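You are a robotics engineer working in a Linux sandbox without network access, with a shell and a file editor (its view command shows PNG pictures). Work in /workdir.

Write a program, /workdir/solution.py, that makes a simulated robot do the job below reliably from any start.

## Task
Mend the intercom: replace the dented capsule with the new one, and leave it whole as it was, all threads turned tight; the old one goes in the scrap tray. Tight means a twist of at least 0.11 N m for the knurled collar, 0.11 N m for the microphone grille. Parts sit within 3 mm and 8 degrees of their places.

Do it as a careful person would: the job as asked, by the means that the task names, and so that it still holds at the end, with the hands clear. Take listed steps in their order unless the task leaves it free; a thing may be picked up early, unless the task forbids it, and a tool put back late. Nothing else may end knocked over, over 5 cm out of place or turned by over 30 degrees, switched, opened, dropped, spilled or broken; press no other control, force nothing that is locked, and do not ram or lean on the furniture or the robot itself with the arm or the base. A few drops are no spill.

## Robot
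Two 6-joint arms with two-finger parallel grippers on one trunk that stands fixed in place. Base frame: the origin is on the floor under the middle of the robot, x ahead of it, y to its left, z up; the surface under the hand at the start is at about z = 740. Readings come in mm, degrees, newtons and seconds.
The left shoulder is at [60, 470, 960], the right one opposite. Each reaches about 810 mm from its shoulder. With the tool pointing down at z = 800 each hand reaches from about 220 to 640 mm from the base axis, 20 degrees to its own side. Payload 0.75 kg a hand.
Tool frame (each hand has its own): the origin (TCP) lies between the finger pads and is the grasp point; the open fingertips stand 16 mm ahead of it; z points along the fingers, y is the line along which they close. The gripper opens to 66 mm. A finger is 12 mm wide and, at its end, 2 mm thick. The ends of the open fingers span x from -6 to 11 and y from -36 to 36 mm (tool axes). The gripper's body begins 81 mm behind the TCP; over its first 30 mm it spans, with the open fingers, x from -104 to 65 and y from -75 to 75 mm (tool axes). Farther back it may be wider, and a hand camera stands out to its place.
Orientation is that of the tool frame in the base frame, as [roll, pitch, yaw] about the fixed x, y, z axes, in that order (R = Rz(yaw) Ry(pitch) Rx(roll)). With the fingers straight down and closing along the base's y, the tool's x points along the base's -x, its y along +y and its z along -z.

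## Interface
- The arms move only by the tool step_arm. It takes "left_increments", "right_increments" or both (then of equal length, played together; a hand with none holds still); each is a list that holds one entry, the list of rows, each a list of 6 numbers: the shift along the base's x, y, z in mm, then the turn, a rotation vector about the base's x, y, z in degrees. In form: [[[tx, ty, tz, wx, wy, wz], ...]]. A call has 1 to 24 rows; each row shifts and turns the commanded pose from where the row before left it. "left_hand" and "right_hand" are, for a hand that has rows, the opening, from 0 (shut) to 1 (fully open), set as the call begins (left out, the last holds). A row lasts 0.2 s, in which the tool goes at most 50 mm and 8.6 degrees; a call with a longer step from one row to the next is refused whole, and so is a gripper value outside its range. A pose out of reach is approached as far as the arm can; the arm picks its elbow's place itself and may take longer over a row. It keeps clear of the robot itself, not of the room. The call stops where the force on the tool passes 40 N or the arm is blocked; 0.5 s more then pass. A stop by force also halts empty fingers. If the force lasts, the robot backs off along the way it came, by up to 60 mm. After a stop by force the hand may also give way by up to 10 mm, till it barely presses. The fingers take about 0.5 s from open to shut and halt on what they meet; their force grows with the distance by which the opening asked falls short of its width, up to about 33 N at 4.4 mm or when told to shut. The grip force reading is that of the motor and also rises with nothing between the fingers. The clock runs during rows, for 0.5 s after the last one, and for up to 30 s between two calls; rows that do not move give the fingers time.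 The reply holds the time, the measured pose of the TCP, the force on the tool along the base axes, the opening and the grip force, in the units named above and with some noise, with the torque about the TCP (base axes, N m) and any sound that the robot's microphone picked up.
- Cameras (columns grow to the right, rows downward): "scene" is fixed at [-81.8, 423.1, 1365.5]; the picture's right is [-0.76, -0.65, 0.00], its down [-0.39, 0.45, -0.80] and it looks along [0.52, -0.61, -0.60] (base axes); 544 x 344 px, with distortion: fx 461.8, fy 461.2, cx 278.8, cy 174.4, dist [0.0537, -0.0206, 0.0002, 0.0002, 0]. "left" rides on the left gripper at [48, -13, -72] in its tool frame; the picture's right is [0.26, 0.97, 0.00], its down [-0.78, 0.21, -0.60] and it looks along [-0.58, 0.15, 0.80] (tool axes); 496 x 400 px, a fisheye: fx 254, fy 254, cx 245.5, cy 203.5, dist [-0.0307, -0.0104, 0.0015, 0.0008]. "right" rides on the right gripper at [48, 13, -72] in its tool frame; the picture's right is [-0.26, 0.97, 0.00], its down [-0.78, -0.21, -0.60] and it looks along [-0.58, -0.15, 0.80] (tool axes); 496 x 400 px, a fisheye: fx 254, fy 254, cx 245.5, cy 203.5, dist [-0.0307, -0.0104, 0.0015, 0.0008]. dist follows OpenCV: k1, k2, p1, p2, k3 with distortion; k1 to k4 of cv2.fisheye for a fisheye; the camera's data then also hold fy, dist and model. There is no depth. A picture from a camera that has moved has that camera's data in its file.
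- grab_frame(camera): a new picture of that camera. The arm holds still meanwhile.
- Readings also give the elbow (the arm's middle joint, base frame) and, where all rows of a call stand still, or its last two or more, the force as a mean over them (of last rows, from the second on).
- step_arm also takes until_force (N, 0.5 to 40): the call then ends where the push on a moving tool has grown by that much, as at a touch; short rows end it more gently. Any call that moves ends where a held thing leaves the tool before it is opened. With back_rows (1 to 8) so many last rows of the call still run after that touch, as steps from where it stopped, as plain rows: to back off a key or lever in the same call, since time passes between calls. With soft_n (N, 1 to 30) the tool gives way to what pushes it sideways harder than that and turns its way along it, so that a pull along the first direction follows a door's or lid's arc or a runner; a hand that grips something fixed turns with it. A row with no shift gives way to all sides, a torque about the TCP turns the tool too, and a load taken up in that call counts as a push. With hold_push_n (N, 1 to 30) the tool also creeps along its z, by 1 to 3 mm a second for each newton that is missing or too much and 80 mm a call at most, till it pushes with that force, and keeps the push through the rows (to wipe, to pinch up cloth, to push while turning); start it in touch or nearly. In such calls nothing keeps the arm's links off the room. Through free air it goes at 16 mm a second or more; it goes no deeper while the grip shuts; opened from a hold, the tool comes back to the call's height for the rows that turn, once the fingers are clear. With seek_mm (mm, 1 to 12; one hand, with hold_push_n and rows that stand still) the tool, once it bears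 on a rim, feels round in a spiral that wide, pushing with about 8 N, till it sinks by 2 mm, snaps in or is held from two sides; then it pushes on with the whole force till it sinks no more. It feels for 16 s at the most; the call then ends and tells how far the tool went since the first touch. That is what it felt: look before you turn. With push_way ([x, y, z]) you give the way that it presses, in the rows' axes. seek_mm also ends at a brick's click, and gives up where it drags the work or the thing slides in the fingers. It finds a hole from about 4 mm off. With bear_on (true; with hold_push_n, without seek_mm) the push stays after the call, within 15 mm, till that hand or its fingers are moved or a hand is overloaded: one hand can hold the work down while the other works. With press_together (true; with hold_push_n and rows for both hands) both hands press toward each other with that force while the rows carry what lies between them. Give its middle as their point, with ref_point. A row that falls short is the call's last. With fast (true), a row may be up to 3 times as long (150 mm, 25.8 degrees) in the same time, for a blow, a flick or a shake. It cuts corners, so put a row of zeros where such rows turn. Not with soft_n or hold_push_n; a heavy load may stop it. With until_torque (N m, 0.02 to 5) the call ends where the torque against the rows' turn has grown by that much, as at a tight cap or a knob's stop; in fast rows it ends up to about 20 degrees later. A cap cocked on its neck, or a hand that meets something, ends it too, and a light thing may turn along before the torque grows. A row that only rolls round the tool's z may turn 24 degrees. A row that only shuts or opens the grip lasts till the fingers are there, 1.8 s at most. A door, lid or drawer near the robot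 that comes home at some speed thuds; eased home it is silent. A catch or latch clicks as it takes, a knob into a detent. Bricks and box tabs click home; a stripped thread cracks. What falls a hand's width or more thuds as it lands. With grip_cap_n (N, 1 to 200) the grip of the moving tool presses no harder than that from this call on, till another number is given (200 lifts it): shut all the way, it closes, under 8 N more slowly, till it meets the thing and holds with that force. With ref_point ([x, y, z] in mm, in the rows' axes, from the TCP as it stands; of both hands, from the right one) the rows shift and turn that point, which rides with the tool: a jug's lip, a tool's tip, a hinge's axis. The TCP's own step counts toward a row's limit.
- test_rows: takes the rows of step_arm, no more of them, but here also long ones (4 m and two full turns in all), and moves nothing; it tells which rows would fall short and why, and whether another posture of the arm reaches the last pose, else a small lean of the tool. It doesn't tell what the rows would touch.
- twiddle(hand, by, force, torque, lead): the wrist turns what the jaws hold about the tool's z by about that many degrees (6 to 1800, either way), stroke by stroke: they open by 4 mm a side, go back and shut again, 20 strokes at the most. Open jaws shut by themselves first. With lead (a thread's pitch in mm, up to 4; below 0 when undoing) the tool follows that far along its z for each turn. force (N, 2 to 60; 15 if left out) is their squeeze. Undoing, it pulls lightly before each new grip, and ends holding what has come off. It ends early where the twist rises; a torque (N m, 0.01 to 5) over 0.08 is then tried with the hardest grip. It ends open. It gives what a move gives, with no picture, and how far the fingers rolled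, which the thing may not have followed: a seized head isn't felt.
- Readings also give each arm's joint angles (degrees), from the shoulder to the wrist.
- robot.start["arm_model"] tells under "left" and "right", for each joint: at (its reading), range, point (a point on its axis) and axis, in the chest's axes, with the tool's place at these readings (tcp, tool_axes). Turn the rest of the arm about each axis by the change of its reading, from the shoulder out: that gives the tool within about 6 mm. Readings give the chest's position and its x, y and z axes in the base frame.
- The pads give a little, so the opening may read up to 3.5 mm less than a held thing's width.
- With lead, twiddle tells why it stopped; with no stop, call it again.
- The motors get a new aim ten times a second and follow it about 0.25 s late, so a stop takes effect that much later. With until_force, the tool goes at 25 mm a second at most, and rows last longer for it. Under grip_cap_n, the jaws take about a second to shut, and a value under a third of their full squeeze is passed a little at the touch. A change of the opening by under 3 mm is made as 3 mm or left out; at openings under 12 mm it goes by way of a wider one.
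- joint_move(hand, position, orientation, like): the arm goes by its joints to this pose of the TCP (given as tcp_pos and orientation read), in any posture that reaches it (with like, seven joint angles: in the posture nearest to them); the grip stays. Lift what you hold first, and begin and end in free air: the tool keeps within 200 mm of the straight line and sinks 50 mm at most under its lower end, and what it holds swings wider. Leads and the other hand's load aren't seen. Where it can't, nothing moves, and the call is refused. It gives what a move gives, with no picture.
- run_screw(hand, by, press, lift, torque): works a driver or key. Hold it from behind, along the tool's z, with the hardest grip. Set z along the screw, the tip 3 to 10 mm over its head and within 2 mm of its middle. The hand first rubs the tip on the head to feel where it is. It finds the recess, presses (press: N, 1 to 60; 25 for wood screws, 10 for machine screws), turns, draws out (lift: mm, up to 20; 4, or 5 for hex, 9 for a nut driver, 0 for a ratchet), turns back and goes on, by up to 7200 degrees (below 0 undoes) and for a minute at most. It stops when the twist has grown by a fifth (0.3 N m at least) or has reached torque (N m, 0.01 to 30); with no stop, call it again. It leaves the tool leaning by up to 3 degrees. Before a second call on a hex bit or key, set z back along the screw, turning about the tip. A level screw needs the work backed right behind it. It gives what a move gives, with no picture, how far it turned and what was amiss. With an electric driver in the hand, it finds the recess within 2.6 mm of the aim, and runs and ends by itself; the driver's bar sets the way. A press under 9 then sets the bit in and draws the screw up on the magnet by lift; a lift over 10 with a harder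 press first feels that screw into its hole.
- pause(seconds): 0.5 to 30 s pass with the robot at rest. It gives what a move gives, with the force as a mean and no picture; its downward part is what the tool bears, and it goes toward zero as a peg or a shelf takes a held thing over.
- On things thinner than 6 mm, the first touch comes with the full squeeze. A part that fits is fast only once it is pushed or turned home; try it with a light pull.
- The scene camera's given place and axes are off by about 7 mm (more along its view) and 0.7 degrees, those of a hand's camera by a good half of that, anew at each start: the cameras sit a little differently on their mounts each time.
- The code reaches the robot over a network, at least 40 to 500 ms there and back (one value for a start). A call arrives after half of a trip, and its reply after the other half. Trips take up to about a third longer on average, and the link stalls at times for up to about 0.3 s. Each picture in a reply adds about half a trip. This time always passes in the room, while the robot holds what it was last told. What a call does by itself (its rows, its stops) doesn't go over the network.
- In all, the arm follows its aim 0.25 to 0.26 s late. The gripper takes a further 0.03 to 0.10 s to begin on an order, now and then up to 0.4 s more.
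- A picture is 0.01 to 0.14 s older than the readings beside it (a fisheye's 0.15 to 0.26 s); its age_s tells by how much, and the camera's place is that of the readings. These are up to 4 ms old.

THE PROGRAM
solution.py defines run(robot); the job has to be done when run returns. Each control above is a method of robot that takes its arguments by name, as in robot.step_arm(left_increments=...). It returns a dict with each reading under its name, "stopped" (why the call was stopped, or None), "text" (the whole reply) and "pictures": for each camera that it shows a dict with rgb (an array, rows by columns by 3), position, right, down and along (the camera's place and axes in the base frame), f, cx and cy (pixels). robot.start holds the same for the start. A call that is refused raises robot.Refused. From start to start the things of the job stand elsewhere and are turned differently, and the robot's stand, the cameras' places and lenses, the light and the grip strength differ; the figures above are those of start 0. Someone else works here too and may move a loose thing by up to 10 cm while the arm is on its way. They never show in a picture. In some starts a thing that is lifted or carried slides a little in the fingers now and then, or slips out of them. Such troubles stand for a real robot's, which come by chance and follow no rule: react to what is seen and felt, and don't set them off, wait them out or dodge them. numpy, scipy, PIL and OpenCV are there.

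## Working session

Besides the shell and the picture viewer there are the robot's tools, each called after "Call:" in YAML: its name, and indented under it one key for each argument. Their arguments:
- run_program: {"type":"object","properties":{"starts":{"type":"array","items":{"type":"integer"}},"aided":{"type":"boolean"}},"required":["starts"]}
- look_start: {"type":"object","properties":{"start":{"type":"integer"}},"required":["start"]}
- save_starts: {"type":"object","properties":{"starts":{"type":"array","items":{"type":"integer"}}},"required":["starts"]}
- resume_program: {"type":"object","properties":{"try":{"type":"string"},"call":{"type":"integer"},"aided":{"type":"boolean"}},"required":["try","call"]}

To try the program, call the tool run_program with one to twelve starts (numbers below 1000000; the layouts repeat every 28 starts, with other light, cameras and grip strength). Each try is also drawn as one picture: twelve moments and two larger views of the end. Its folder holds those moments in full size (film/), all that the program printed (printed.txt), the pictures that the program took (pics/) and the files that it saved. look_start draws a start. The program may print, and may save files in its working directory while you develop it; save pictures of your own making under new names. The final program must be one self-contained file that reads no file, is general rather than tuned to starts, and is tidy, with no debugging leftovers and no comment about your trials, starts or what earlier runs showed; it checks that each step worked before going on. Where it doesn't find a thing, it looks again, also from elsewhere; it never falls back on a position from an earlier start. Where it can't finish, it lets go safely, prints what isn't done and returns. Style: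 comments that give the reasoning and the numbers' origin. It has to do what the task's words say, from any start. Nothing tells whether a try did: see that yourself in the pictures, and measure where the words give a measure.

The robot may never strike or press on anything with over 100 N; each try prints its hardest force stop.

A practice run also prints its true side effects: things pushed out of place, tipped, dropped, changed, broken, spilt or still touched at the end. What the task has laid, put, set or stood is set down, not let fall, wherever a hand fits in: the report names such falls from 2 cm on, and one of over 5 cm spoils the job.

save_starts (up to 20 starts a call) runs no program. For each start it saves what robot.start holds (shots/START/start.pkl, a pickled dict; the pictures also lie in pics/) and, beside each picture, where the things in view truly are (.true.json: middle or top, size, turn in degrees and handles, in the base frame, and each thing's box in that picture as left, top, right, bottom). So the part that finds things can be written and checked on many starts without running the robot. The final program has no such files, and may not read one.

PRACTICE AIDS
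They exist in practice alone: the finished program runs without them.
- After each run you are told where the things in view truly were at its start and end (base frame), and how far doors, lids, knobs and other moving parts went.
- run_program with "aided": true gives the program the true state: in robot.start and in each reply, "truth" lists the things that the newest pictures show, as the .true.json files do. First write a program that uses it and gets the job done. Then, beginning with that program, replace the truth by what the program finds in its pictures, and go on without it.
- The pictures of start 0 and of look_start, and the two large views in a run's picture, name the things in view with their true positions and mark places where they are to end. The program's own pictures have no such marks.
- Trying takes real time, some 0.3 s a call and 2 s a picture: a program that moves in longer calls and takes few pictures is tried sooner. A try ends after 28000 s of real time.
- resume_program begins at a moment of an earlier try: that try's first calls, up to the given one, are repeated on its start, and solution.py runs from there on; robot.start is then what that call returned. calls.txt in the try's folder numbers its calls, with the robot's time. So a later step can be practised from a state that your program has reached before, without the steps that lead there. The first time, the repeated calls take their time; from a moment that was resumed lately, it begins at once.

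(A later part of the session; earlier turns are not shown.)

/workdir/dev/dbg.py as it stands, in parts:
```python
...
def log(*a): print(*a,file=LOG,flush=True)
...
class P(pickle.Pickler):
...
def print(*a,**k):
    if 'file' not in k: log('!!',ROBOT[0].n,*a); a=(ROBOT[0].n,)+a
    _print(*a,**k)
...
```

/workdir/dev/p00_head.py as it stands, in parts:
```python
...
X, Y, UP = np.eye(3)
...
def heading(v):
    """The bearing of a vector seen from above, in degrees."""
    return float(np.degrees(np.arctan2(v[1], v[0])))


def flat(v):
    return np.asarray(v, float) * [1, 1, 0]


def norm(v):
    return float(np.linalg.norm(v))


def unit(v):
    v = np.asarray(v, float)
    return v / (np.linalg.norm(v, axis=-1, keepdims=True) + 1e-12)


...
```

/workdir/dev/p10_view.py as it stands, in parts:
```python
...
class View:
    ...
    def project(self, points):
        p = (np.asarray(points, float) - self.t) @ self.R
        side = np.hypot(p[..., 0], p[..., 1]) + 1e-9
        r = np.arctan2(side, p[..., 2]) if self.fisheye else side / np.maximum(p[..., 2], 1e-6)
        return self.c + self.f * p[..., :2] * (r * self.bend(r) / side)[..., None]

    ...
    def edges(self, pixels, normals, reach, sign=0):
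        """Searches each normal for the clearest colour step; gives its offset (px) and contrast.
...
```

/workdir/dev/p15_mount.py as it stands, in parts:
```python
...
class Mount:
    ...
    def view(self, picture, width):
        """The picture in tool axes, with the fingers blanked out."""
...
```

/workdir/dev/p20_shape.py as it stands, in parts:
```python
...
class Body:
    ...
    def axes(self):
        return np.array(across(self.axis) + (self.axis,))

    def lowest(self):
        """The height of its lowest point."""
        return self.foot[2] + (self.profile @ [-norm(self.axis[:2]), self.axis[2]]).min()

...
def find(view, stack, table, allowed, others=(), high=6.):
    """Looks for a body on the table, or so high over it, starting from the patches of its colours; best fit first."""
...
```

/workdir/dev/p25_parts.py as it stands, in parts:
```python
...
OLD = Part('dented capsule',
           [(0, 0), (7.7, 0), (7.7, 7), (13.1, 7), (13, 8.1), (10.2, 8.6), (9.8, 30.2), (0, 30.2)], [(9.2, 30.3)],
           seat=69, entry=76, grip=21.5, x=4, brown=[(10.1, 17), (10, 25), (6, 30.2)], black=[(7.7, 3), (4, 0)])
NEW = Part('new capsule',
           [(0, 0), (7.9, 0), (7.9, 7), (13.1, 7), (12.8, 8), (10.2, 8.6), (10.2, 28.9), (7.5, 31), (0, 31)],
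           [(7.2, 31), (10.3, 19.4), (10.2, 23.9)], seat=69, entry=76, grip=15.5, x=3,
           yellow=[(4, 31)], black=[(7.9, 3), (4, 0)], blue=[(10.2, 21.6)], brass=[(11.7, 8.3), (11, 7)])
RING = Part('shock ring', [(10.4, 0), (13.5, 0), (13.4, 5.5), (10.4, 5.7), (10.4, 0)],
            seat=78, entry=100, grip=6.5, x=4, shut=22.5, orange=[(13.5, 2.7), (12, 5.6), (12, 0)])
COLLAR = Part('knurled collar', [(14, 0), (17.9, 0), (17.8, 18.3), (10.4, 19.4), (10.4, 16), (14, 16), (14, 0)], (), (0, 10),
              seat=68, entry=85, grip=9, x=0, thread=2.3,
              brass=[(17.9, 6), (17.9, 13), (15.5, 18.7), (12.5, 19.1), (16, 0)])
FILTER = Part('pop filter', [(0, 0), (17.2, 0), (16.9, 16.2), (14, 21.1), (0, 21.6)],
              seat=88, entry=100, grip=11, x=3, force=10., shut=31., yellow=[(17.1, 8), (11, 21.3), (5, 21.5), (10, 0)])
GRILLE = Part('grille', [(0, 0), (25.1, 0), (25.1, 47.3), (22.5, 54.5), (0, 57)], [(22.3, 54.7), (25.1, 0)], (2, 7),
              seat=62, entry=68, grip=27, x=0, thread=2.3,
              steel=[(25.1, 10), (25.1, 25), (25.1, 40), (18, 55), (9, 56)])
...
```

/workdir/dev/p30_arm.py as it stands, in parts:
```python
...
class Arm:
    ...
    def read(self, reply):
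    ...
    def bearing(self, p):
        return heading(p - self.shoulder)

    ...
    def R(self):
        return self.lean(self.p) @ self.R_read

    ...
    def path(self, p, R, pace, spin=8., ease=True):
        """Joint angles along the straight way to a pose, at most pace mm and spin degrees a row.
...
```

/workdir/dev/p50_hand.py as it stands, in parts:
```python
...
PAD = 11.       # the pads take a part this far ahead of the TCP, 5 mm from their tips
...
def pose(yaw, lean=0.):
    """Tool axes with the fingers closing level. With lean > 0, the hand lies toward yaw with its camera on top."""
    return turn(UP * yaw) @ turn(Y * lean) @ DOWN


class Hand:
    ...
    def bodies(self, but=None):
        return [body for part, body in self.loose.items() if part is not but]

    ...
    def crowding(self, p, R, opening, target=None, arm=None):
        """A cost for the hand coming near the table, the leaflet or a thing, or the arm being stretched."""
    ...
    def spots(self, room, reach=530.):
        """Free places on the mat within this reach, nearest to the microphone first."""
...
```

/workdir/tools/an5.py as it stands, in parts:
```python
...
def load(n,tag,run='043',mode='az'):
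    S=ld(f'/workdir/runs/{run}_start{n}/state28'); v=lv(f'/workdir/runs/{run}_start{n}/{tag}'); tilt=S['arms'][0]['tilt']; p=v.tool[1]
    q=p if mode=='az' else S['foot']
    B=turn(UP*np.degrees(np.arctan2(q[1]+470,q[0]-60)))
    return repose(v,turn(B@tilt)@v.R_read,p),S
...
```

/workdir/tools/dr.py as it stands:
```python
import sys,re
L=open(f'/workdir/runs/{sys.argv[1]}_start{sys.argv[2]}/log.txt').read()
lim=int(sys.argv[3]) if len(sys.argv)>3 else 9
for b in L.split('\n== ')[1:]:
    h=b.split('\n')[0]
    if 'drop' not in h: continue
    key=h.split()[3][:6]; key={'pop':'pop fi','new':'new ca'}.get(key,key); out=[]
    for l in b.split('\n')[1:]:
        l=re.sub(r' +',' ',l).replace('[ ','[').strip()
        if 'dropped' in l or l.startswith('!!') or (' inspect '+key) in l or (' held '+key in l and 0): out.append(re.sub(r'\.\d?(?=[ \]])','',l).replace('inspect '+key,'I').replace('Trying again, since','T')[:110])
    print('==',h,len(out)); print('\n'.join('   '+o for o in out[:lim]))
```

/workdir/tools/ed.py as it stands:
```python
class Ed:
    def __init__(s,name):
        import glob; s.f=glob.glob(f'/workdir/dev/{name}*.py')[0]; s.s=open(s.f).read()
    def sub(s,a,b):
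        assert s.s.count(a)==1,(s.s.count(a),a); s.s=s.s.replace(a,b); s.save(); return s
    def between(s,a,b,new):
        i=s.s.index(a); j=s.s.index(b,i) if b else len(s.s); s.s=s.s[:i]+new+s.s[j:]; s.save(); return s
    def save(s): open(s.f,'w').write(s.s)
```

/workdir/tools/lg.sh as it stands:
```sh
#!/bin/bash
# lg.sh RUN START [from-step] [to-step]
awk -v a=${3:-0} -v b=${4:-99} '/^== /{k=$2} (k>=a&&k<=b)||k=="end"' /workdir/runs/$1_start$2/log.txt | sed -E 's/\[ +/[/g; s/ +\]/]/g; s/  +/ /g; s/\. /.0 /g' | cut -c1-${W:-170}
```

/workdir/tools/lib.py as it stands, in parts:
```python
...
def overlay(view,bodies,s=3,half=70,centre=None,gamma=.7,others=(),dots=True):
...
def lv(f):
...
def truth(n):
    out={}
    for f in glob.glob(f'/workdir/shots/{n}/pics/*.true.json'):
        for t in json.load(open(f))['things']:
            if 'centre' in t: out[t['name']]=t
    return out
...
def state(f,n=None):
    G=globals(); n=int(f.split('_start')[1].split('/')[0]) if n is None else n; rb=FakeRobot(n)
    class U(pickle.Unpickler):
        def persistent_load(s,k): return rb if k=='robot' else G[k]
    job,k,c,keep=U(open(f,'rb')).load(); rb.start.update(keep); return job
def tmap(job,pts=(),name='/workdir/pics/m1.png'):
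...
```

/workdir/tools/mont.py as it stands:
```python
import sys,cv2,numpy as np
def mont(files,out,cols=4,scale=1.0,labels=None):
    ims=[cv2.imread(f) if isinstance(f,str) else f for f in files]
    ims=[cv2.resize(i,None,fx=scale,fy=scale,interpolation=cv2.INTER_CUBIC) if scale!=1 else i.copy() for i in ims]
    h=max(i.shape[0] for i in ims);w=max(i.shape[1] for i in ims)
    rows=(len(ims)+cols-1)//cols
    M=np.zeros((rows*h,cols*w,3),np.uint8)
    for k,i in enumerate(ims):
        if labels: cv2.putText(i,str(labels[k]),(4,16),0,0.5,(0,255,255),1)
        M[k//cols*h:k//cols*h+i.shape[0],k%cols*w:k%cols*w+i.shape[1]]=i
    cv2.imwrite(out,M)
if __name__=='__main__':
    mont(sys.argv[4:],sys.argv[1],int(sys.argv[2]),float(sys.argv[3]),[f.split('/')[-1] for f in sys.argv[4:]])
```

```bash
cd /workdir/tools; sed -i 's/h.split()\[3\]/h.split()[2]/' dr.py; python3 dr.py 065 18 7 | grep -v 'T the' ; python3 dr.py 065 21 7| grep -v 'T the'
```

```text
== 20 drop grille call 290 5
   320 I [381 -20 767] -> [380 -19 767] tilt 1 gap -1 0.75 [microph 379 -18 768 y71 t0]
   dropped at [430 -461 866]
   401 I [430 -461 768] -> none [microph 455 -592 768 y-57 t180]
   409 I [457 -595 764] -> [459 -593 766] tilt 0 gap -2 0.75 [microph 455 -592 768 y-57 t180]
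== 21 drop knurled collar call 409 4
   dropped at [483 -463 854]
   467 I [483 -463 749] -> [546 -457 746] tilt 179 gap -3 0.82 [knurled 544 -458 750 y-49 t180]
   518 I [320 -696 757] -> [310 -690 757] tilt 91 gap -0 0.82 [knurled 310 -690 758 y-45 t90]
   575 I [352 -661 749] -> [351 -673 749 ] tilt 0 gap -1 0.85 [knurled 351 -673 750 y-136 t0]
== 22 drop pop filter call 575 61
   610 I [479 -86 754] -> [479 -87 754] tilt 0 gap 4 0.88 [pop fil 479 -86 751 y-137 t180]
   670 I [423 -95 750] -> [424 -96 754] tilt 0 gap 4 0.88
   dropped at [411 -139 852]
   725 I [408 -142 750] -> [437 -114 748] tilt 179 gap -2 0.84 [pop fil 436 -112 751 y-106 t180]
   777 I [396 -484 750] -> [397 -485 749 ] tilt 180 gap -1 0.89 [pop fil 396 -486 751 y-62 t180]
   830 I [394 -485 756] -> [386 -484 757] tilt 90 gap 0 0.66 [pop fil 387 -484 757 y174 t90]
== 23 drop dented capsule call 3131 2
   dropped at [351 -89 857]
   3186 I+shock [349 -92 754] -> [348 -55 750] tilt 2 gap -4 0.83 [dented 346 -52 755 y-43 t0]
== 24 drop new capsule call 3186 5
   dropped at [433 -231 854]
   3250 I [433 -231 755] -> none [new cap 501 -249 752 y-97 t98]
   3258 I [506 -250 745] -> [502 -246 747 ] tilt 99 gap -5 0.61 [new cap 501 -249 752 y-97 t98]
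   3308 I [395 -485 751] -> [396 -488 747] tilt 100 gap -4 0.61 [new cap 394 -489 752 y-4 t98]
   3351 I [396 -487 755] -> [388 -486 752] tilt 1 gap -3 0.64 [new cap 386 -486 755 y-174 t0]
== 25 drop grille call 3351 6
   3376 I [455 -591 767] -> [459 -593 766 ] tilt 0 gap -2 0.74 [microph 455 -592 768 y-57 t180]
   dropped at [454 -724 866]
   3456 I [470 -700 768] -> none [microph 538 -632 765 y-39 t90]
   3463 I [536 -632 765] -> [538 -628 767] tilt 90 gap 2 0.81 [microph 538 -632 765 y-39 t90]
   3514 I [456 -589 768] -> [454 -579 766] tilt 0 gap -2 0.69 [microph 451 -578 768 y-116 t180]
== 26 drop knurled collar call 3514 2
   dropped at [350 -651 855]
   3573 I [358 -638 749] -> [378 -624 748] tilt 0 gap -1 0.83 [knurled 378 -625 750 y-43 t0]
== 27 drop pop filter call 3573 2
   dropped at [485 -740 854]
   3640 I [492 -728 750] -> [502 -729 754] tilt 0 gap 4 0.91
== 28 drop dented capsule call 3640 17
   dropped at [469 -245 862]
   3697 I+shock [459 -226 754] -> [415 -229 747] tilt 102 gap -5 0.75 [dented 419 -230 752 y153 t100]
   3731 I+shock [415 -229 747] -> [417 -229 749] tilt 103 gap -3 0.74 [dented 419 -230 752 y153 t100]
   3765 I+shock [417 -229 749] -> [417 -230 749] tilt 103 gap -3 0.74 [dented 419 -230 752 y153 t100]
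== 29 drop new capsule call 3937 5
   dropped at [365 -80 853]
   3996 I [351 -69 755] -> none [new cap 333 -43 752 y66 t98]
   4009 I [335 -44 749] -> [337 -44 747] tilt 98 gap -5 0.52 [new cap 333 -43 752 y66 t98]
   4058 I [288 -709 752] -> [287 -711 748] tilt 98 gap -3 0.73
   4117 I [293 -707 755] -> [288 -720 755] tilt 0 gap 1 0.68
== 20 drop grille call 235 18
   dropped at [328 -53 862]
   291 I [328 -53 767] -> none [microph 228 50 768 y110 t180]
   300 I [230 48 766] -> [232 48 766] tilt 179 gap -1 0.82 [microph 228 50 768 y110 t180]
   347 I [232 48 766] -> [232 48 765] tilt 179 gap -2 0.84 [microph 228 50 768 y110 t180]
   405 I [232 48 765] -> [232 49 766] tilt 179 gap -1 0.81 [microph 228 50 768 y110 t180]
== 21 drop knurled collar call 652 4
   dropped at [394 -384 855]
   697 I [395 -384 748] -> [378 -378 749] tilt 179 gap 1 0.80 [knurled 379 -379 750 y112 t180]
   743 I [410 -560 757 ] -> [397 -557 754] tilt 93 gap -3 0.82 [knurled 396 -558 758 y-19 t90]
   790 I [410 -470 748] -> [414 -472 750] tilt 1 gap 1 0.86 [knurled 415 -474 750 y118 t0]
== 22 drop pop filter call 790 2
   dropped at [330 -68 847]
   845 I [329 -70 749] -> [304 -37 746 ] tilt 0 gap -4 0.90 [pop fil 302 -35 751 y-39 t0]
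== 23 drop dented capsule call 845 2
   dropped at [497 -357 858]
   896 I+shock [493 -358 754] -> [512 -392 752] tilt 1 gap -2 0.80 [dented 510 -393 755 y164 t0]
== 24 drop new capsule call 896 2
   dropped at [528 -491 849]
   !! 944 FAILED 4 new capsule KeyError(<<run_path>.Part object at 0x7f9c1b155950>)
== 25 drop grille call 946 1
   !! 946 FAILED 5 grille KeyError(<<run_path>.Part object at 0x7f9c1b111a30>)
== 26 drop knurled collar call 948 16
   dropped at [545 -500 878]
   991 I [546 -484 748] -> [513 -483 750] tilt 179 gap 1 0.72
   1022 I [513 -483 750] -> [513 -482 750 ] tilt 179 gap 1 0.81
   1052 I [513 -482 750 ] -> [513 -483 750] tilt 179 gap 2 0.80
== 27 drop pop filter call 1403 2
   dropped at [306 -229 879]
   1456 I [296 -218 749] -> [291 -210 750 ] tilt 0 gap 0 0.96 [pop fil 291 -210 751 y79 t0]
== 28 drop dented capsule call 1456 6
   dropped at [545 -470 886]
   1505 I+shock [546 -448 754] -> [526 -467 749] tilt 103 gap -3 0.53 [dented 526 -470 752 y-42 t92]
   1559 I+shock [546 -441 752] -> [550 -441 746] tilt 104 gap -5 0.75 [dented 547 -442 752 y180 t92]
   1610 I+shock [544 -442 752 ] -> [546 -443 751] tilt 104 gap -1 0.63 [dented 546 -445 753 y10 t102]
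   1655 I+shock [544 -439 752 ] -> [551 -441 746] tilt 105 gap -6 0.62 [dented 547 -442 752 y6 t102]
   1705 I+shock [545 -440 754] -> [551 -443 753 ] tilt 2 gap -1 0.84 [dented 550 -444 755 y168 t0]
== 29 drop new capsule call 1705 1
   !! 1705 FAILED 9 new capsule KeyError(<<run_path>.Part object at 0x7f9c1b155950>)
```

```bash
cd /workdir/tools; grep -h ' sit ' ../runs/065_start*/log.txt | awk '$NF>0.3' | cut -c1-90 | head; cat > cr2.py <<'E'
"""cr2.py half scale cols RUN:START:name:n1,n2 ...   crops centred on the true place of a thing"""
from lib import *
half,s,cols=int(sys.argv[1]),float(sys.argv[2]),int(sys.argv[3]); ims=[]; labs=[]
for a in sys.argv[4:]:
    run,st,name,ns=a.split(':')
    for n in ns.split(','):
        v=lv(f'/workdir/runs/{run}_start{st}/{n}'); v.hidden[:]=False
        T=[t for t in v.truth or [] if name in t['name'] and 'centre' in t]
        c=v.project(np.array(T[0]['centre'],float)) if T else v.project(v.tool[1]+v.tool[0][:,2]*25)
        ims.append(overlay(v,[],s,half,centre=np.clip(c,0,450),gamma=.7)); labs.append(f"{n} t{T[0]['tilt'] if T else '?'}")
mont(ims,'/workdir/pics/m1.png',cols,labels=labs)
E
ls ../runs/065_start21/*.view | sed 's/.*\///; s/.view//' | sort -n | awk '$1>290&&$1<315' | tr '\n' ' '; ls ../runs/065_start18/*.view | sed 's/.*\///; s/.view//' | sort -n | awk '($1>400&&$1<412)||($1>605&&$1<780)||($1>3375&&$1<3410)' | tr '\n' ' '
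```

```text
  504 sit new capsule [-0.1  0.1 -1.4] 0.29 0.38
  518 sit dented capsule [-0.2  0.1 -1.3] 0.37 0.31
  548 sit new capsule [-0.3  0.1 -2.2] 0.29 0.37
  580 sit new capsule [-0.1 -0.  -0.7] 0.31 0.38
  594 sit dented capsule [-0.1  0.  -1.2] 0.37 0.31
  647 sit new capsule [-0.1  0.2 -2.3] 0.38 0.41
  661 sit dented capsule [-0.1  0.1 -1.6] 0.42 0.33
  679 sit new capsule [-0.1 -0.2  2.8] 0.27 0.35
  693 sit dented capsule [-0.1 -0.2  0.9] 0.41 0.31
  711 sit new capsule [-0.1  0.1 -1.3] 0.32 0.39
291 296 300 307 310 313 401 406 409 610 616 621 626 633 635 642 648 653 670 675 677 682 687 696 698 702 708 714 719 725 732 735 737 750 755 777 3376 3380 3386 3391 3397 3403 3405 3408 
```

```bash
cd /workdir/tools; python3 cr2.py 100 1.1 6 065:21:grille:296,300,307,310,313 065:18:grille:409,3376,3380,3386,3397,3463,320 065:18:filter:610,725,732,735,737,513; sed -n '/== 24 drop/,/== 25/p' ../runs/065_start21/log.txt | tail -12 | cut -c1-150
```

```text
  File "solution.py", line 1970, in run
    job.attempt(partial(job.stand_up,part))
    ~~~~~~~~~~~^^^^^^^^^^^^^^^^^^^^^^^^^^^^
  File "solution.py", line 1828, in attempt
    return step()
  File "solution.py", line 1326, in stand_up
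    if angle(self.loose[part].axis, UP) < 30:
             ~~~~~~~~~~^^^^^^
KeyError: <<run_path>.Part object at 0x7f9c1b155950>

!! 944 FAILED 4 new capsule KeyError(<<run_path>.Part object at 0x7f9c1b155950>)
== 25 drop grille call 946Traceback (most recent call last):
  File "/workdir/tools/cr2.py", line 7, in <module>
    v=lv(f'/workdir/runs/{run}_start{st}/{n}'); v.hidden[:]=False
  File "/workdir/tools/lib.py", line 29, in lv
    d=pickle.load(open(f if f.endswith('.view') else f+'.view','rb')); v=View.__new__(View); v.__dict__.update(d)
                  ~~~~^^^^^^^^^^^^^^^^^^^^^^^^^^^^^^^^^^^^^^^^^^^^^^
FileNotFoundError: [Errno 2] No such file or directory: '/workdir/runs/065_start18/513.view'
```

```bash
cd /workdir/tools; python3 cr2.py 100 1.1 6 065:21:grille:296,300,307,310,313 065:18:grille:409,3376,3380,3386,3397,3463,320 065:18:filter:610,725,732,735,737; sed -n '/== 24 drop/,/== 25/p' ../runs/065_start21/log.txt | grep ' sit ' | cut -c1-150
```

```text
  938 sit dented capsule [-0.2  0.  -2.5] 0.35 0.31
  944 sit new capsule [-0.2  0.  -3. ] 0.38 0.46
```

View /workdir/pics/m1.png

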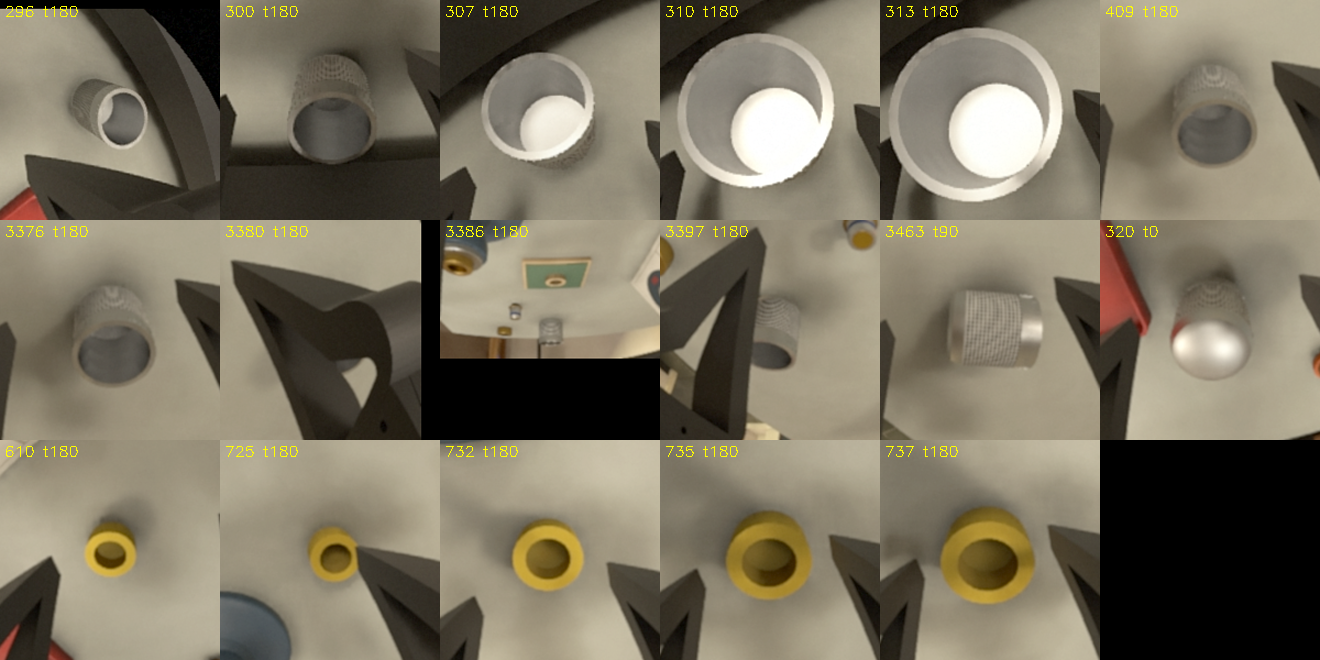

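```bash
cd /workdir; W=175 tools/lg.sh 065 18 22 22 | grep -E 'choose|inspect pop|held pop|let go|shut' | sed -n '8,44p' | sed -E 's/<[^>]*>//g; s/\.[0-9]\b//g'
```

```text
 664 let go pop fi [423 -95 736] [-0 0]
 670 inspect pop fi [423 -95 750] -> [424 -96 754] tilt 0 gap 4 0.88 
 choose 3 [426 -94 765] yaw 31 lean 0
 685 shut pop fi [3 0 21] w 30 p [428 -92 768] q [-1 62 20]
 687 held pop fi [3 -0 22] -0 w 30   [pop fil 424 -94 783 y-120 t180]
 725 inspect pop fi [408 -142 750] -> [437 -114 748] tilt 179 gap -2 0.84 [pop fil 436 -112 751 y-106 t180]
 choose 60 [440 -111 759] yaw 43 lean 0
 748 shut pop fi [0 0 -0] w 31 p [438 -112 759] q [-1 60 5]
 750 held pop fi [1 -0 -1] 179 w 31   [pop fil 436 -113 776 y-106 t179]
 choose 1464 [395 -483 759] yaw 87 lean 1
 755 held pop fi [1 -0 -1] 179 w 31   [pop fil 390 -486 777 y-62 t178]
 772 let go pop fi [395 -484 759] [-136 116]
 777 inspect pop fi [396 -484 750] -> [397 -485 749.] tilt 180 gap -1 0.89 [pop fil 396 -486 751 y-62 t180]
 choose 1 [405 -483 755] yaw 12 lean 36
 800 shut pop fi [6 0 2.] w 30 p [403 -488 757] q [-5 81 -4]
 802 held pop fi [7 -0 0] 144 w 30   [pop fil 396 -487 780 y-62 t180]
 choose 4594 [395 -478 762] yaw -93 lean -53
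 808 held pop fi [7 -0 0] 144 w 30   [pop fil 386 -484 783 y173 t91]
 824 let go pop fi [395 -475 756] [90 -4.]
 830 inspect pop fi [394 -485 756] -> [386 -484 757] tilt 90 gap 0 0.66 [pop fil 387 -484 757 y174 t90]
 choose 60 [386 -487 768] yaw -96 lean 0
 851 shut pop fi [11 -0 11] w 30 p [388 -484 767] q [-2 34 100.]
 853 held pop fi [12 -0 10] 91 w 30   [pop fil 387 -483 786 y172 t89]
 choose 1488 [395 -483 767] yaw 87 lean -1
 858 held pop fi [12 -0 10] 91 w 30   [pop fil 394 -487 788 y-4 t89]
 875 let go pop fi [394 -494 754.] [-90 4]
 880 inspect pop fi [394 -483 756] -> [396 -485 755] tilt 89 gap -2 0.62 [pop fil 395 -485 757 y-3 t90]
 choose 60 [396 -482 766] yaw 89 lean 0
 901 shut pop fi [12 -0 10] w 31 p [392 -483 766] q [-3 34 -83]
 903 held pop fi [12 -0 9] 87 w 31   [pop fil 391 -486 786 y-5 t88]
 choose 1488 [395 -482 766.] yaw 87 lean 3
 906 held pop fi [12 -0 10.] 87 w 31   [pop fil 393 -487 787 y-5 t90]
 924 let go pop fi [395 -495 754.] [-90 3]
 929 inspect pop fi [395 -484 756] -> [398 -486 753] tilt 90 gap -4 0.73 [pop fil 396 -486 757 y-4 t90]
 choose 60 [398 -483 764] yaw 88 lean 0
 951 shut pop fi [12 -0 9] w 30 p [394 -482 765] q [-2 35 -83]
 953 held pop fi [12 -0 8] 91 w 30   [pop fil 394 -485 785 y-2 t91]
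```

```bash
cd /workdir/tools; cat > t12.py <<'E'
from lib import *
job=state(glob.glob('/workdir/runs/065_start18/step22_*.pkl')[0]); print({p.name:b.middle.round() for p,b in job.loose.items()},job.foot,job.table.leaflet)
job.loose.pop(FILTER); sp=job.spots(70); print(len(sp),len(job.spots(40)))
for spot in sp[::3][:12]:
    o=[]
    for off in (-90,90):
        yaw=job.arm.bearing(spot)+off; R=pose(yaw,36); p=spot+UP*17-R@[1,0,PAD]
        q=job.arm.path(p,R,250,45,ease=False)[-1]
        o.append(f'{job.crowding(p,R,51):.0f} q{q[3:5].round()}')
    print(spot[:2],o)
cv2.imwrite('/workdir/pics/m1.png',tmap(job,list(sp)+[b.middle for b in job.bodies()]))
E
python3 t12.py
```

```text
{'new capsule': array([ 416., -327.,  757.]), 'pop filter': array([479., -87., 754.]), 'dented capsule': array([306., -98., 751.]), 'grille': array([ 459., -593.,  766.]), 'knurled collar': array([ 351., -673.,  749.])} [ 355.   -201.94  739.43] (array([ 570.  , -195.  ,  739.67]), -2)
2 78
[ 395. -485.] ['1176 q[44. 51.]', '235 q[-41.  57.]']
```

View /workdir/pics/m1.png

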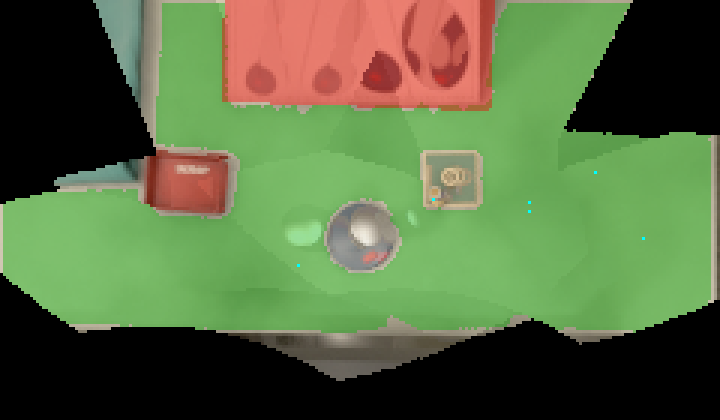

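```bash
cd /workdir; cat > /tmp/e6.py <<'E'
import sys; sys.path.insert(0,'/workdir/tools')
from ed import Ed
s=Ed('p20')
s.sub("def __init__(self, profile, marks=(), plain=(), **paint):\n        self.profile, self.paint = np.array(profile, float), paint\n        self.marks = np.array(marks, float).reshape(-1, 2)",
"def __init__(self, profile, marks=(), plain=(), mouth=0., **paint):\n        self.profile, self.paint, self.mouth = np.array(profile, float), paint, mouth\n        self.marks = np.array([*marks] + [(mouth, 0)] * (mouth > 0), float).reshape(-1, 2)")
s.sub("""    marks are further circles that show as a line: creases and changes of colour. paint gives,
    for each colour, some circles on the surface that have it; the first colour is the most telling.""","""    marks are further circles that show as a line: creases and changes of colour. mouth is the radius
    of a hole in its foot. paint gives, for each colour, some circles on the surface that have it;
    the first colour is the most telling.""")
s.sub("def resting(stack, table):",'''def gaping(view, body):
    """The contrast round the mouth of a body that seems to stand on its head."""
    a = np.linspace(0, 2 * np.pi, 32, endpoint=False)
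    circle = np.c_[np.cos(a), np.sin(a)] @ body.axes()[:2] * body.stack[0][0].mouth
    pixels = view.project(body.foot + circle)
    contrast = view.edges(pixels, unit(view.project(body.foot + 1.01 * circle) - pixels), 1.5, 1)[1]
    return float(np.percentile(contrast, 35))


def resting(stack, table):''')
p=Ed('p25')
p.sub("seat=88, entry=100, grip=11, x=3, force=10., shut=31., yellow=[(17.1, 8), (11, 21.3), (5, 21.5), (10, 0)])","mouth=10.6, seat=88, entry=100, grip=11, x=3, force=10., shut=31.,\n              yellow=[(17.1, 8), (11, 21.3), (5, 21.5), (14, 0)])")
p.sub("seat=62, entry=68, grip=27, x=0, thread=2.3,\n              steel=[(25.1, 10), (25.1, 25), (25.1, 40), (18, 55), (9, 56)])","mouth=21.6, seat=62, entry=68, grip=27, x=0, thread=2.3,\n              steel=[(25.1, 10), (25.1, 25), (25.1, 40), (18, 55), (9, 56), (23.3, 0)])")
E
python3 /tmp/e6.py; cd tools; cat > ev.py <<'E'
"""Scores find() on the pictures that inspect took, against the truth."""
from lib import *
import re
from multiprocessing import Pool
NAMES={'grille':(GRILLE,'grille'),'pop fi':(FILTER,'filter'),'knurle':(COLLAR,'collar'),'new ca':(NEW,'new cap'),'dented+shock':([(OLD,0),(RING,9)],'dented')}
cases=[];seen=set()
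for d in sorted(glob.glob('/workdir/runs/065_*')):
    for n,name,x,y,z in re.findall(r'(\d+) inspect ([a-z +]+?) +\[ *(\S+) +(\S+) +(\S+?) *\]',open(d+'/log.txt').read()):
        if name not in sys.argv[1].split(','): continue
        T=[t for t in pickle.load(open(f'{d}/{n}.view','rb'))['truth'] or [] if NAMES[name][1] in t['name'] and 'centre' in t]
        if not T: continue
        key=(d,name,tuple(np.array(T[0]['centre'])//4),T[0]['tilt']//20)
        if key in seen or np.hypot(T[0]['centre'][0]-float(x),T[0]['centre'][1]-float(y))>45: continue
        seen.add(key); cases.append((d,n,name,np.array([x,y,z],float),T[0]))
def one(c):
    d,n,name,p,T=c; v=lv(f'{d}/{n}'); F=find(v,NAMES[name][0],740.,lambda q:norm(flat(q-p))<50)
    o=f"{d[-2:]} {n} {name[:4]} t{T['tilt']} y{T['yaw']:.0f}:"
    for way in (1,-1):
        B=[b for b in F if round(b.axis[2])==way][:1]
        for b in B: o+=f" {'U' if way>0 else 'H'} {b.match:.2f} g{b.lowest()-740:.0f}"+(f" m{gaping(v,b):.2f}" if way<0 and b.stack[0][0].mouth else '')
    for b in [b for b in F if round(b.axis[2])==0][:2]: o+=f" S {b.match:.2f} h{heading(b.axis):.0f}"
    return o
with Pool(2) as P: print('\n'.join(P.map(one,cases)))
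E
time python3 ev.py 'grille,pop fi'
```

```text
15 385 gril t0 y-1: U 0.80 g-1 H 0.65 g-9 m0.00 S 0.68 h79 S 0.55 h-101
15 391 pop  t0 y-64: U 0.95 g-0 H 0.69 g-6 m0.00 S 0.67 h-136 S 0.63 h-163
15 639 gril t90 y-29: U 0.56 g-7 H 0.47 g-10 m0.00 S 0.89 h-120 S 0.65 h60
15 899 pop  t0 y-97: U 0.93 g-0 H 0.65 g-6 m0.00 S 0.70 h162 S 0.68 h179
18 159 gril t0 y71: U 0.54 g-1 H 0.51 g-8 m0.00 S 0.45 h-178 S 0.44 h-140
18 178 pop  t180 y-137: U 0.88 g4 H 0.88 g-2 m0.41 S 0.62 h-25 S 0.60 h-72
18 409 gril t180 y-57: U 0.75 g-3 H 0.78 g-0 m0.20 S 0.62 h160 S 0.56 h-179
18 725 pop  t180 y-106: U 0.83 g3 H 0.87 g-2 m0.33 S 0.70 h137 S 0.68 h121
18 777 pop  t180 y-62: U 0.86 g3 H 0.88 g-1 m0.31 S 0.63 h157 S 0.60 h-164
18 830 pop  t90 y174: U 0.50 g-11 H 0.26 g-14 m0.00 S 0.58 h-96 S 0.58 h-178
18 880 pop  t90 y-3: U 0.54 g-5 H 0.35 g-10 m0.00 S 0.61 h90 S 0.60 h89
18 929 pop  t90 y-4: U 0.48 g-14 H 0.25 g-15 m0.00 S 0.63 h90 S 0.62 h90
18 2050 pop  t90 y-3: U 0.52 g-13 H 0.27 g-17 m0.00 S 0.76 h88 S 0.61 h-180
18 2286 pop  t90 y176: U 0.48 g-11 H 0.27 g-13 m0.00 S 0.59 h177 S 0.52 h-170
18 2582 pop  t90 y-3: U 0.51 g-15 H 0.25 g-19 m0.00 S 0.77 h88 S 0.61 h177
18 2967 pop  t90 y-4: U 0.50 g-13 H 0.38 g-10 m0.00 S 0.64 h88 S 0.63 h88
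18 3131 pop  t180 y-134: U 0.88 g3 H 0.88 g-1 m0.34 S 0.62 h82 S 0.61 h65
18 3463 gril t90 y-39: U 0.60 g-4 H 0.53 g-7 m0.00 S 0.82 h51 S 0.75 h-128
18 3514 gril t180 y-116: U 0.69 g-2 H 0.69 g-0 m0.19 S 0.54 h-1 S 0.53 h160
21 271 pop  t0 y-49: U 0.96 g-1 H 0.73 g-7 m0.00 S 0.64 h-57 S 0.63 h-81
21 300 gril t180 y110: U 0.78 g-5 H 0.81 g-2 m0.11 S 0.59 h163 S 0.58 h3
21 845 pop  t0 y-39: U 0.90 g-5 H 0.63 g-11 m0.00 S 0.61 h139 S 0.56 h97
21 1456 pop  t0 y79: U 0.96 g-1 H 0.73 g-6 m0.00 S 0.66 h-78 S 0.61 h-57
real	0m3.883s
user	0m6.710s
sys	0m0.419s
```

```bash
cd /workdir && ls dev tools && wc -l dev/p*.py && cat dev/p00_head.py dev/p10_view.py
```

```text
dev:
b1.py
b10.py
b11.py
b2.py
b3.py
b4.py
b5.py
b6.py
b7.py
b8.py
b9.py
dbg.py
e1.py
e2.py
e3.py
e4.py
e5.py
e6.py
e7.py
e8.py
e9.py
go.py
lib0.py
lib1.py
p00_head.py
p10_view.py
p15_mount.py
p20_shape.py
p25_parts.py
p30_arm.py
p40_scene.py
p50_hand.py
p60_job.py
x1.py
x10.py
x11.py
x12.py
x13.py
x14.py
x2.py
x3.py
x4.py
x5.py
x6.py
x7.py
x8.py
x9.py
xlib.py

tools:
an1.py
an2.py
an3.py
an4.py
an5.py
an6.py
an7.py
an8.py
cam.py
cr.py
cr2.py
dr.py
ed.py
ev.py
fing.pkl
fing.py
fing2.py
fing3.py
kin.py
lg.sh
lib.py
mk.py
mont.py
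mv.py
pr.sh
prof.py
sm.py
t1.py
t10.py
t11.py
t12.py
t2.py
t3.py
t4.py
t5.py
t6.py
t7.py
t8.py
t9.py
   61 dev/p00_head.py
  140 dev/p10_view.py
   90 dev/p15_mount.py
  234 dev/p20_shape.py
   46 dev/p25_parts.py
  314 dev/p30_arm.py
   93 dev/p40_scene.py
  386 dev/p50_hand.py
  503 dev/p60_job.py
 1867 total
from copy import copy
from functools import partial

import numpy as np
import cv2
from scipy import ndimage
from scipy.spatial.transform import Rotation

X, Y, UP = np.eye(3)
DOWN = np.diag([-1., 1., -1.])      # tool axes with the fingers straight down


def turn(vector):
    """Rotation matrix of a rotation vector in degrees."""
    return Rotation.from_rotvec(np.asarray(vector, float), degrees=True).as_matrix()


def turn_of(matrix):
    """Rotation vector, in degrees, of a rotation matrix."""
    return Rotation.from_matrix(matrix).as_rotvec(degrees=True)


def wrap(degrees):
    return (degrees + 180) % 360 - 180


def heading(v):
    """The bearing of a vector seen from above, in degrees."""
    return float(np.degrees(np.arctan2(v[1], v[0])))


def flat(v):
    return np.asarray(v, float) * [1, 1, 0]


def norm(v):
    return float(np.linalg.norm(v))


def unit(v):
    v = np.asarray(v, float)
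    return v / (np.linalg.norm(v, axis=-1, keepdims=True) + 1e-12)


def swing(a, b):
    """The smallest rotation that takes direction a to direction b."""
    a, b = unit(a), unit(b)
    axis = np.cross(a, b)
    return turn(unit(axis) * np.degrees(np.arctan2(norm(axis), a @ b)))


def angle(a, b):
    return float(np.degrees(np.arccos(np.clip(unit(a) @ unit(b), -1, 1))))


def across(axis):
    """Two unit vectors that are square to the axis and to each other."""
    u = unit(np.cross(axis, [0, 1, 0] if abs(axis[1]) < 0.8 else [1, 0, 0]))
    return u, np.cross(axis, u)


# ---------------------------------------------------------------- pictures

# Hue (degrees) and range of strength of each colour, measured in the plane of log(R/G) and log(B/G)
# with the grey mat as its origin. That takes out the light, the shadows and the camera's cast.
COLOURS = {'blue': (122, 0.22, 1), 'green': (-150, 0.22, 1), 'red': (-3, 0.7, 2), 'orange': (-37, 0.75, 2),
           'brown': (-52, 0.5, 1), 'brass': (-74, 0.45, 1), 'yellow': (-80, 1.1, 2)}


class View:
    """A picture with its lens. R and t place the camera in the frame that is worked in."""

    def __init__(self, picture, R=None, t=None, grey=0.):
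        self.rgb = np.asarray(picture['rgb'], np.float32)
        self.smooth = cv2.GaussianBlur(self.rgb, (0, 0), 0.6)
        log = np.log(self.smooth + 6)
        self.tint = (np.dstack([log[..., 0] - log[..., 1], log[..., 2] - log[..., 1], log.mean(2)]) - grey).astype(np.float32)
        self.maps = {}
        self.f = np.array([picture['f'], picture.get('fy', picture['f'])], float)
        self.c = np.array([picture['cx'], picture['cy']], float)
        self.k = np.asarray(picture.get('dist', np.zeros(5)), float)
        self.fisheye = picture.get('model') == 'fisheye'
        if R is None:
            axes = np.array([picture['right'], picture['down'], picture['along']], float).T
            R, t = Rotation.from_matrix(axes).as_matrix(), picture['position']
        self.R, self.t = R, np.array(t, float)
        self.hidden, self.slopes = np.zeros(self.rgb.shape[:2], bool), None
        if self.fisheye:
            # The lens's image circle ends about 255 px from the centre.
            v, u = np.indices(self.hidden.shape)
            self.hidden = np.hypot(u - self.c[0], v - self.c[1]) > 250

    def bend(self, r):
        """The lens's radial factor (the scene lens's tangential terms are below 0.1 px)."""
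        k, s = self.k, r * r
        if self.fisheye:
            return 1 + s * (k[0] + s * (k[1] + s * (k[2] + s * k[3])))
        s = np.minimum(s, 1.5)
        return 1 + s * (k[0] + s * (k[1] + s * k[4]))

    def project(self, points):
        p = (np.asarray(points, float) - self.t) @ self.R
        side = np.hypot(p[..., 0], p[..., 1]) + 1e-9
        r = np.arctan2(side, p[..., 2]) if self.fisheye else side / np.maximum(p[..., 2], 1e-6)
        return self.c + self.f * p[..., :2] * (r * self.bend(r) / side)[..., None]

    def rays(self, pixels):
        p = (np.asarray(pixels, float) - self.c) / self.f
        side = np.hypot(p[..., 0], p[..., 1]) + 1e-9
        r = side
        for _ in range(8):
            r = side / self.bend(r)
        off = r if self.fisheye else np.arctan(r)
        return np.concatenate([p * (np.sin(off) / side)[..., None], np.cos(off)[..., None]], -1) @ self.R.T

    def on_plane(self, pixels, point, normal=UP):
        """Where the pixels' rays meet a plane."""
        rays = self.rays(pixels)
        return self.t + rays * ((point - self.t) @ normal / (rays @ normal))[..., None]

    def shows(self, pixels, margin=3):
        h, w = self.hidden.shape
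        u, v = np.round(np.clip(pixels[..., 0], -1, w)).astype(int), np.round(np.clip(pixels[..., 1], -1, h)).astype(int)
        inside = (u >= margin) & (u < w - margin) & (v >= margin) & (v < h - margin)
        return inside & ~self.hidden[np.clip(v, 0, h - 1), np.clip(u, 0, w - 1)]

    def sample(self, pixels, image=None):
        """The picture's colours at fractional pixels."""
        image = self.smooth if image is None else image
        flat = np.asarray(pixels, np.float32).reshape(-1, 2)
        pad = np.concatenate([flat, np.zeros((-len(flat) % 256 or 256, 2), np.float32)]).reshape(-1, 256, 2)
        out = cv2.remap(image, pad, None, cv2.INTER_LINEAR, borderMode=cv2.BORDER_REPLICATE)
        return out.reshape((-1,) + image.shape[2:])[:len(flat)].reshape(pixels.shape[:-1] + image.shape[2:])

    def likeness(self, colour):
        """A picture of how much each pixel has this colour, from 0 to 1."""
        if colour not in self.maps:
            u, v, light = np.moveaxis(self.tint, 2, 0)
            if colour == 'black':       # under a quarter of the mat's brightness, which no shadow reaches
                like = np.clip(2 * (-1.0 - light), 0, 1)
            elif colour == 'steel':     # has no colour of its own, but shows against the plain mat
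                like = ~self.mat() * np.exp(-0.5 * (np.hypot(u, v) / 0.12) ** 2)
            else:
                hue, low, high = COLOURS[colour]
                off = wrap(np.degrees(np.arctan2(v, u)) - hue)
                like = np.interp(np.hypot(u, v), [low / 2, low, high, 1.3 * high], [0, 1, 1, 0]) * np.exp(-0.5 * (off / 13) ** 2)
            self.maps[colour] = (like * ~self.hidden).astype(np.float32)
        return self.maps[colour]

    def mat(self):
        """The pixels that show the bare mat: the largest stretch of grey without an edge in it."""
        if 'mat' not in self.maps:
            tint = cv2.GaussianBlur(self.tint, (0, 0), 1.0)
            slope = np.sqrt(sum((cv2.Sobel(tint, cv2.CV_32F, *d, ksize=3) ** 2).sum(2) for d in ((1, 0), (0, 1)))) / 8
            plain = (slope < 0.022) & (np.hypot(tint[..., 0], tint[..., 1]) < 0.14) & (tint[..., 2] > -1.3) & ~self.hidden
            # Grain leaves specks in the mat and gaps in faint edges; both are closed.
            plain = ndimage.binary_opening(ndimage.median_filter(plain, 3), np.ones((5, 5)))
            labels, _ = ndimage.label(plain)
            sizes = np.bincount(labels.ravel(), minlength=2)
            sizes[0] = 0
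            self.maps['mat'] = (labels == sizes.argmax()) & plain
        return self.maps['mat']

    def response(self, pixels, normals):
        """How strongly the picture changes along the normals at these pixels, from 0 to 1."""
        if self.slopes is None:
            soft = cv2.GaussianBlur(self.rgb, (0, 0), 1.0)
            gx, gy = (cv2.Sobel(soft, cv2.CV_32F, *d, ksize=3) / 4 / (np.linalg.norm(soft, axis=2, keepdims=True) + 40)
                      for d in ((1, 0), (0, 1)))
            tensor = np.stack([(gx * gx).sum(2), (gx * gy).sum(2), (gy * gy).sum(2)], -1)
            size = tensor[..., 0] + tensor[..., 2]
            # Doubled-angle form: an edge counts for its direction, and texture cancels out.
            self.slopes = (np.stack([tensor[..., 0] - tensor[..., 2], 2 * tensor[..., 1]], -1)
                           / (size + 0.07 ** 2)[..., None] * ~self.hidden[..., None]).astype(np.float32)
        slope = self.sample(pixels, self.slopes)
        x, y = normals[..., 0], normals[..., 1]
        return np.maximum(slope[..., 0] * (x * x - y * y) + slope[..., 1] * 2 * x * y, 0) ** 2

    def edges(self, pixels, normals, reach, sign=0):
        """Searches each normal for the clearest colour step; gives its offset (px) and contrast.

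        sign +1 takes only steps that brighten along the normal, -1 only those that darken.
        """
        steps = np.arange(-reach - 1.5, reach + 1.51, 0.5)
        along = normals[:, ::-1] * [1, -1]
        line = pixels[:, None] + steps[None, :, None] * normals[:, None]
        colour = sum(self.sample(line + k * along[:, None]) for k in (-1, 0, 1)) / 3
        step = colour[:, 4:] - colour[:, :-4]
        size = np.linalg.norm(step, axis=2)
        # Contrast is counted against the local brightness, so that edges in shadow count too.
        contrast = size / (np.linalg.norm(colour[:, 2:-2], axis=2) + 40)
        contrast = contrast * np.where(sign * np.ones(len(pixels))[:, None].T * step.sum(2).T < 0, 0, 1).T
        offsets = steps[2:-2]
        peak = (size[:, 1:-1] >= size[:, :-2]) & (size[:, 1:-1] > size[:, 2:])
        score = np.sqrt(contrast[:, 1:-1]) * peak * np.exp(-0.5 * (offsets[1:-1] / (0.8 * reach)) ** 2)
        i, best = np.arange(len(pixels)), score.argmax(1) + 1
        before, here, after = size[i, best - 1], size[i, best], size[i, best + 1]
        fine = 0.25 * (before - after) / np.minimum(before - 2 * here + after, -1e-6)
        return offsets[best] + np.clip(fine, -0.5, 0.5), contrast[i, best] * (score.max(1) > 0)
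```

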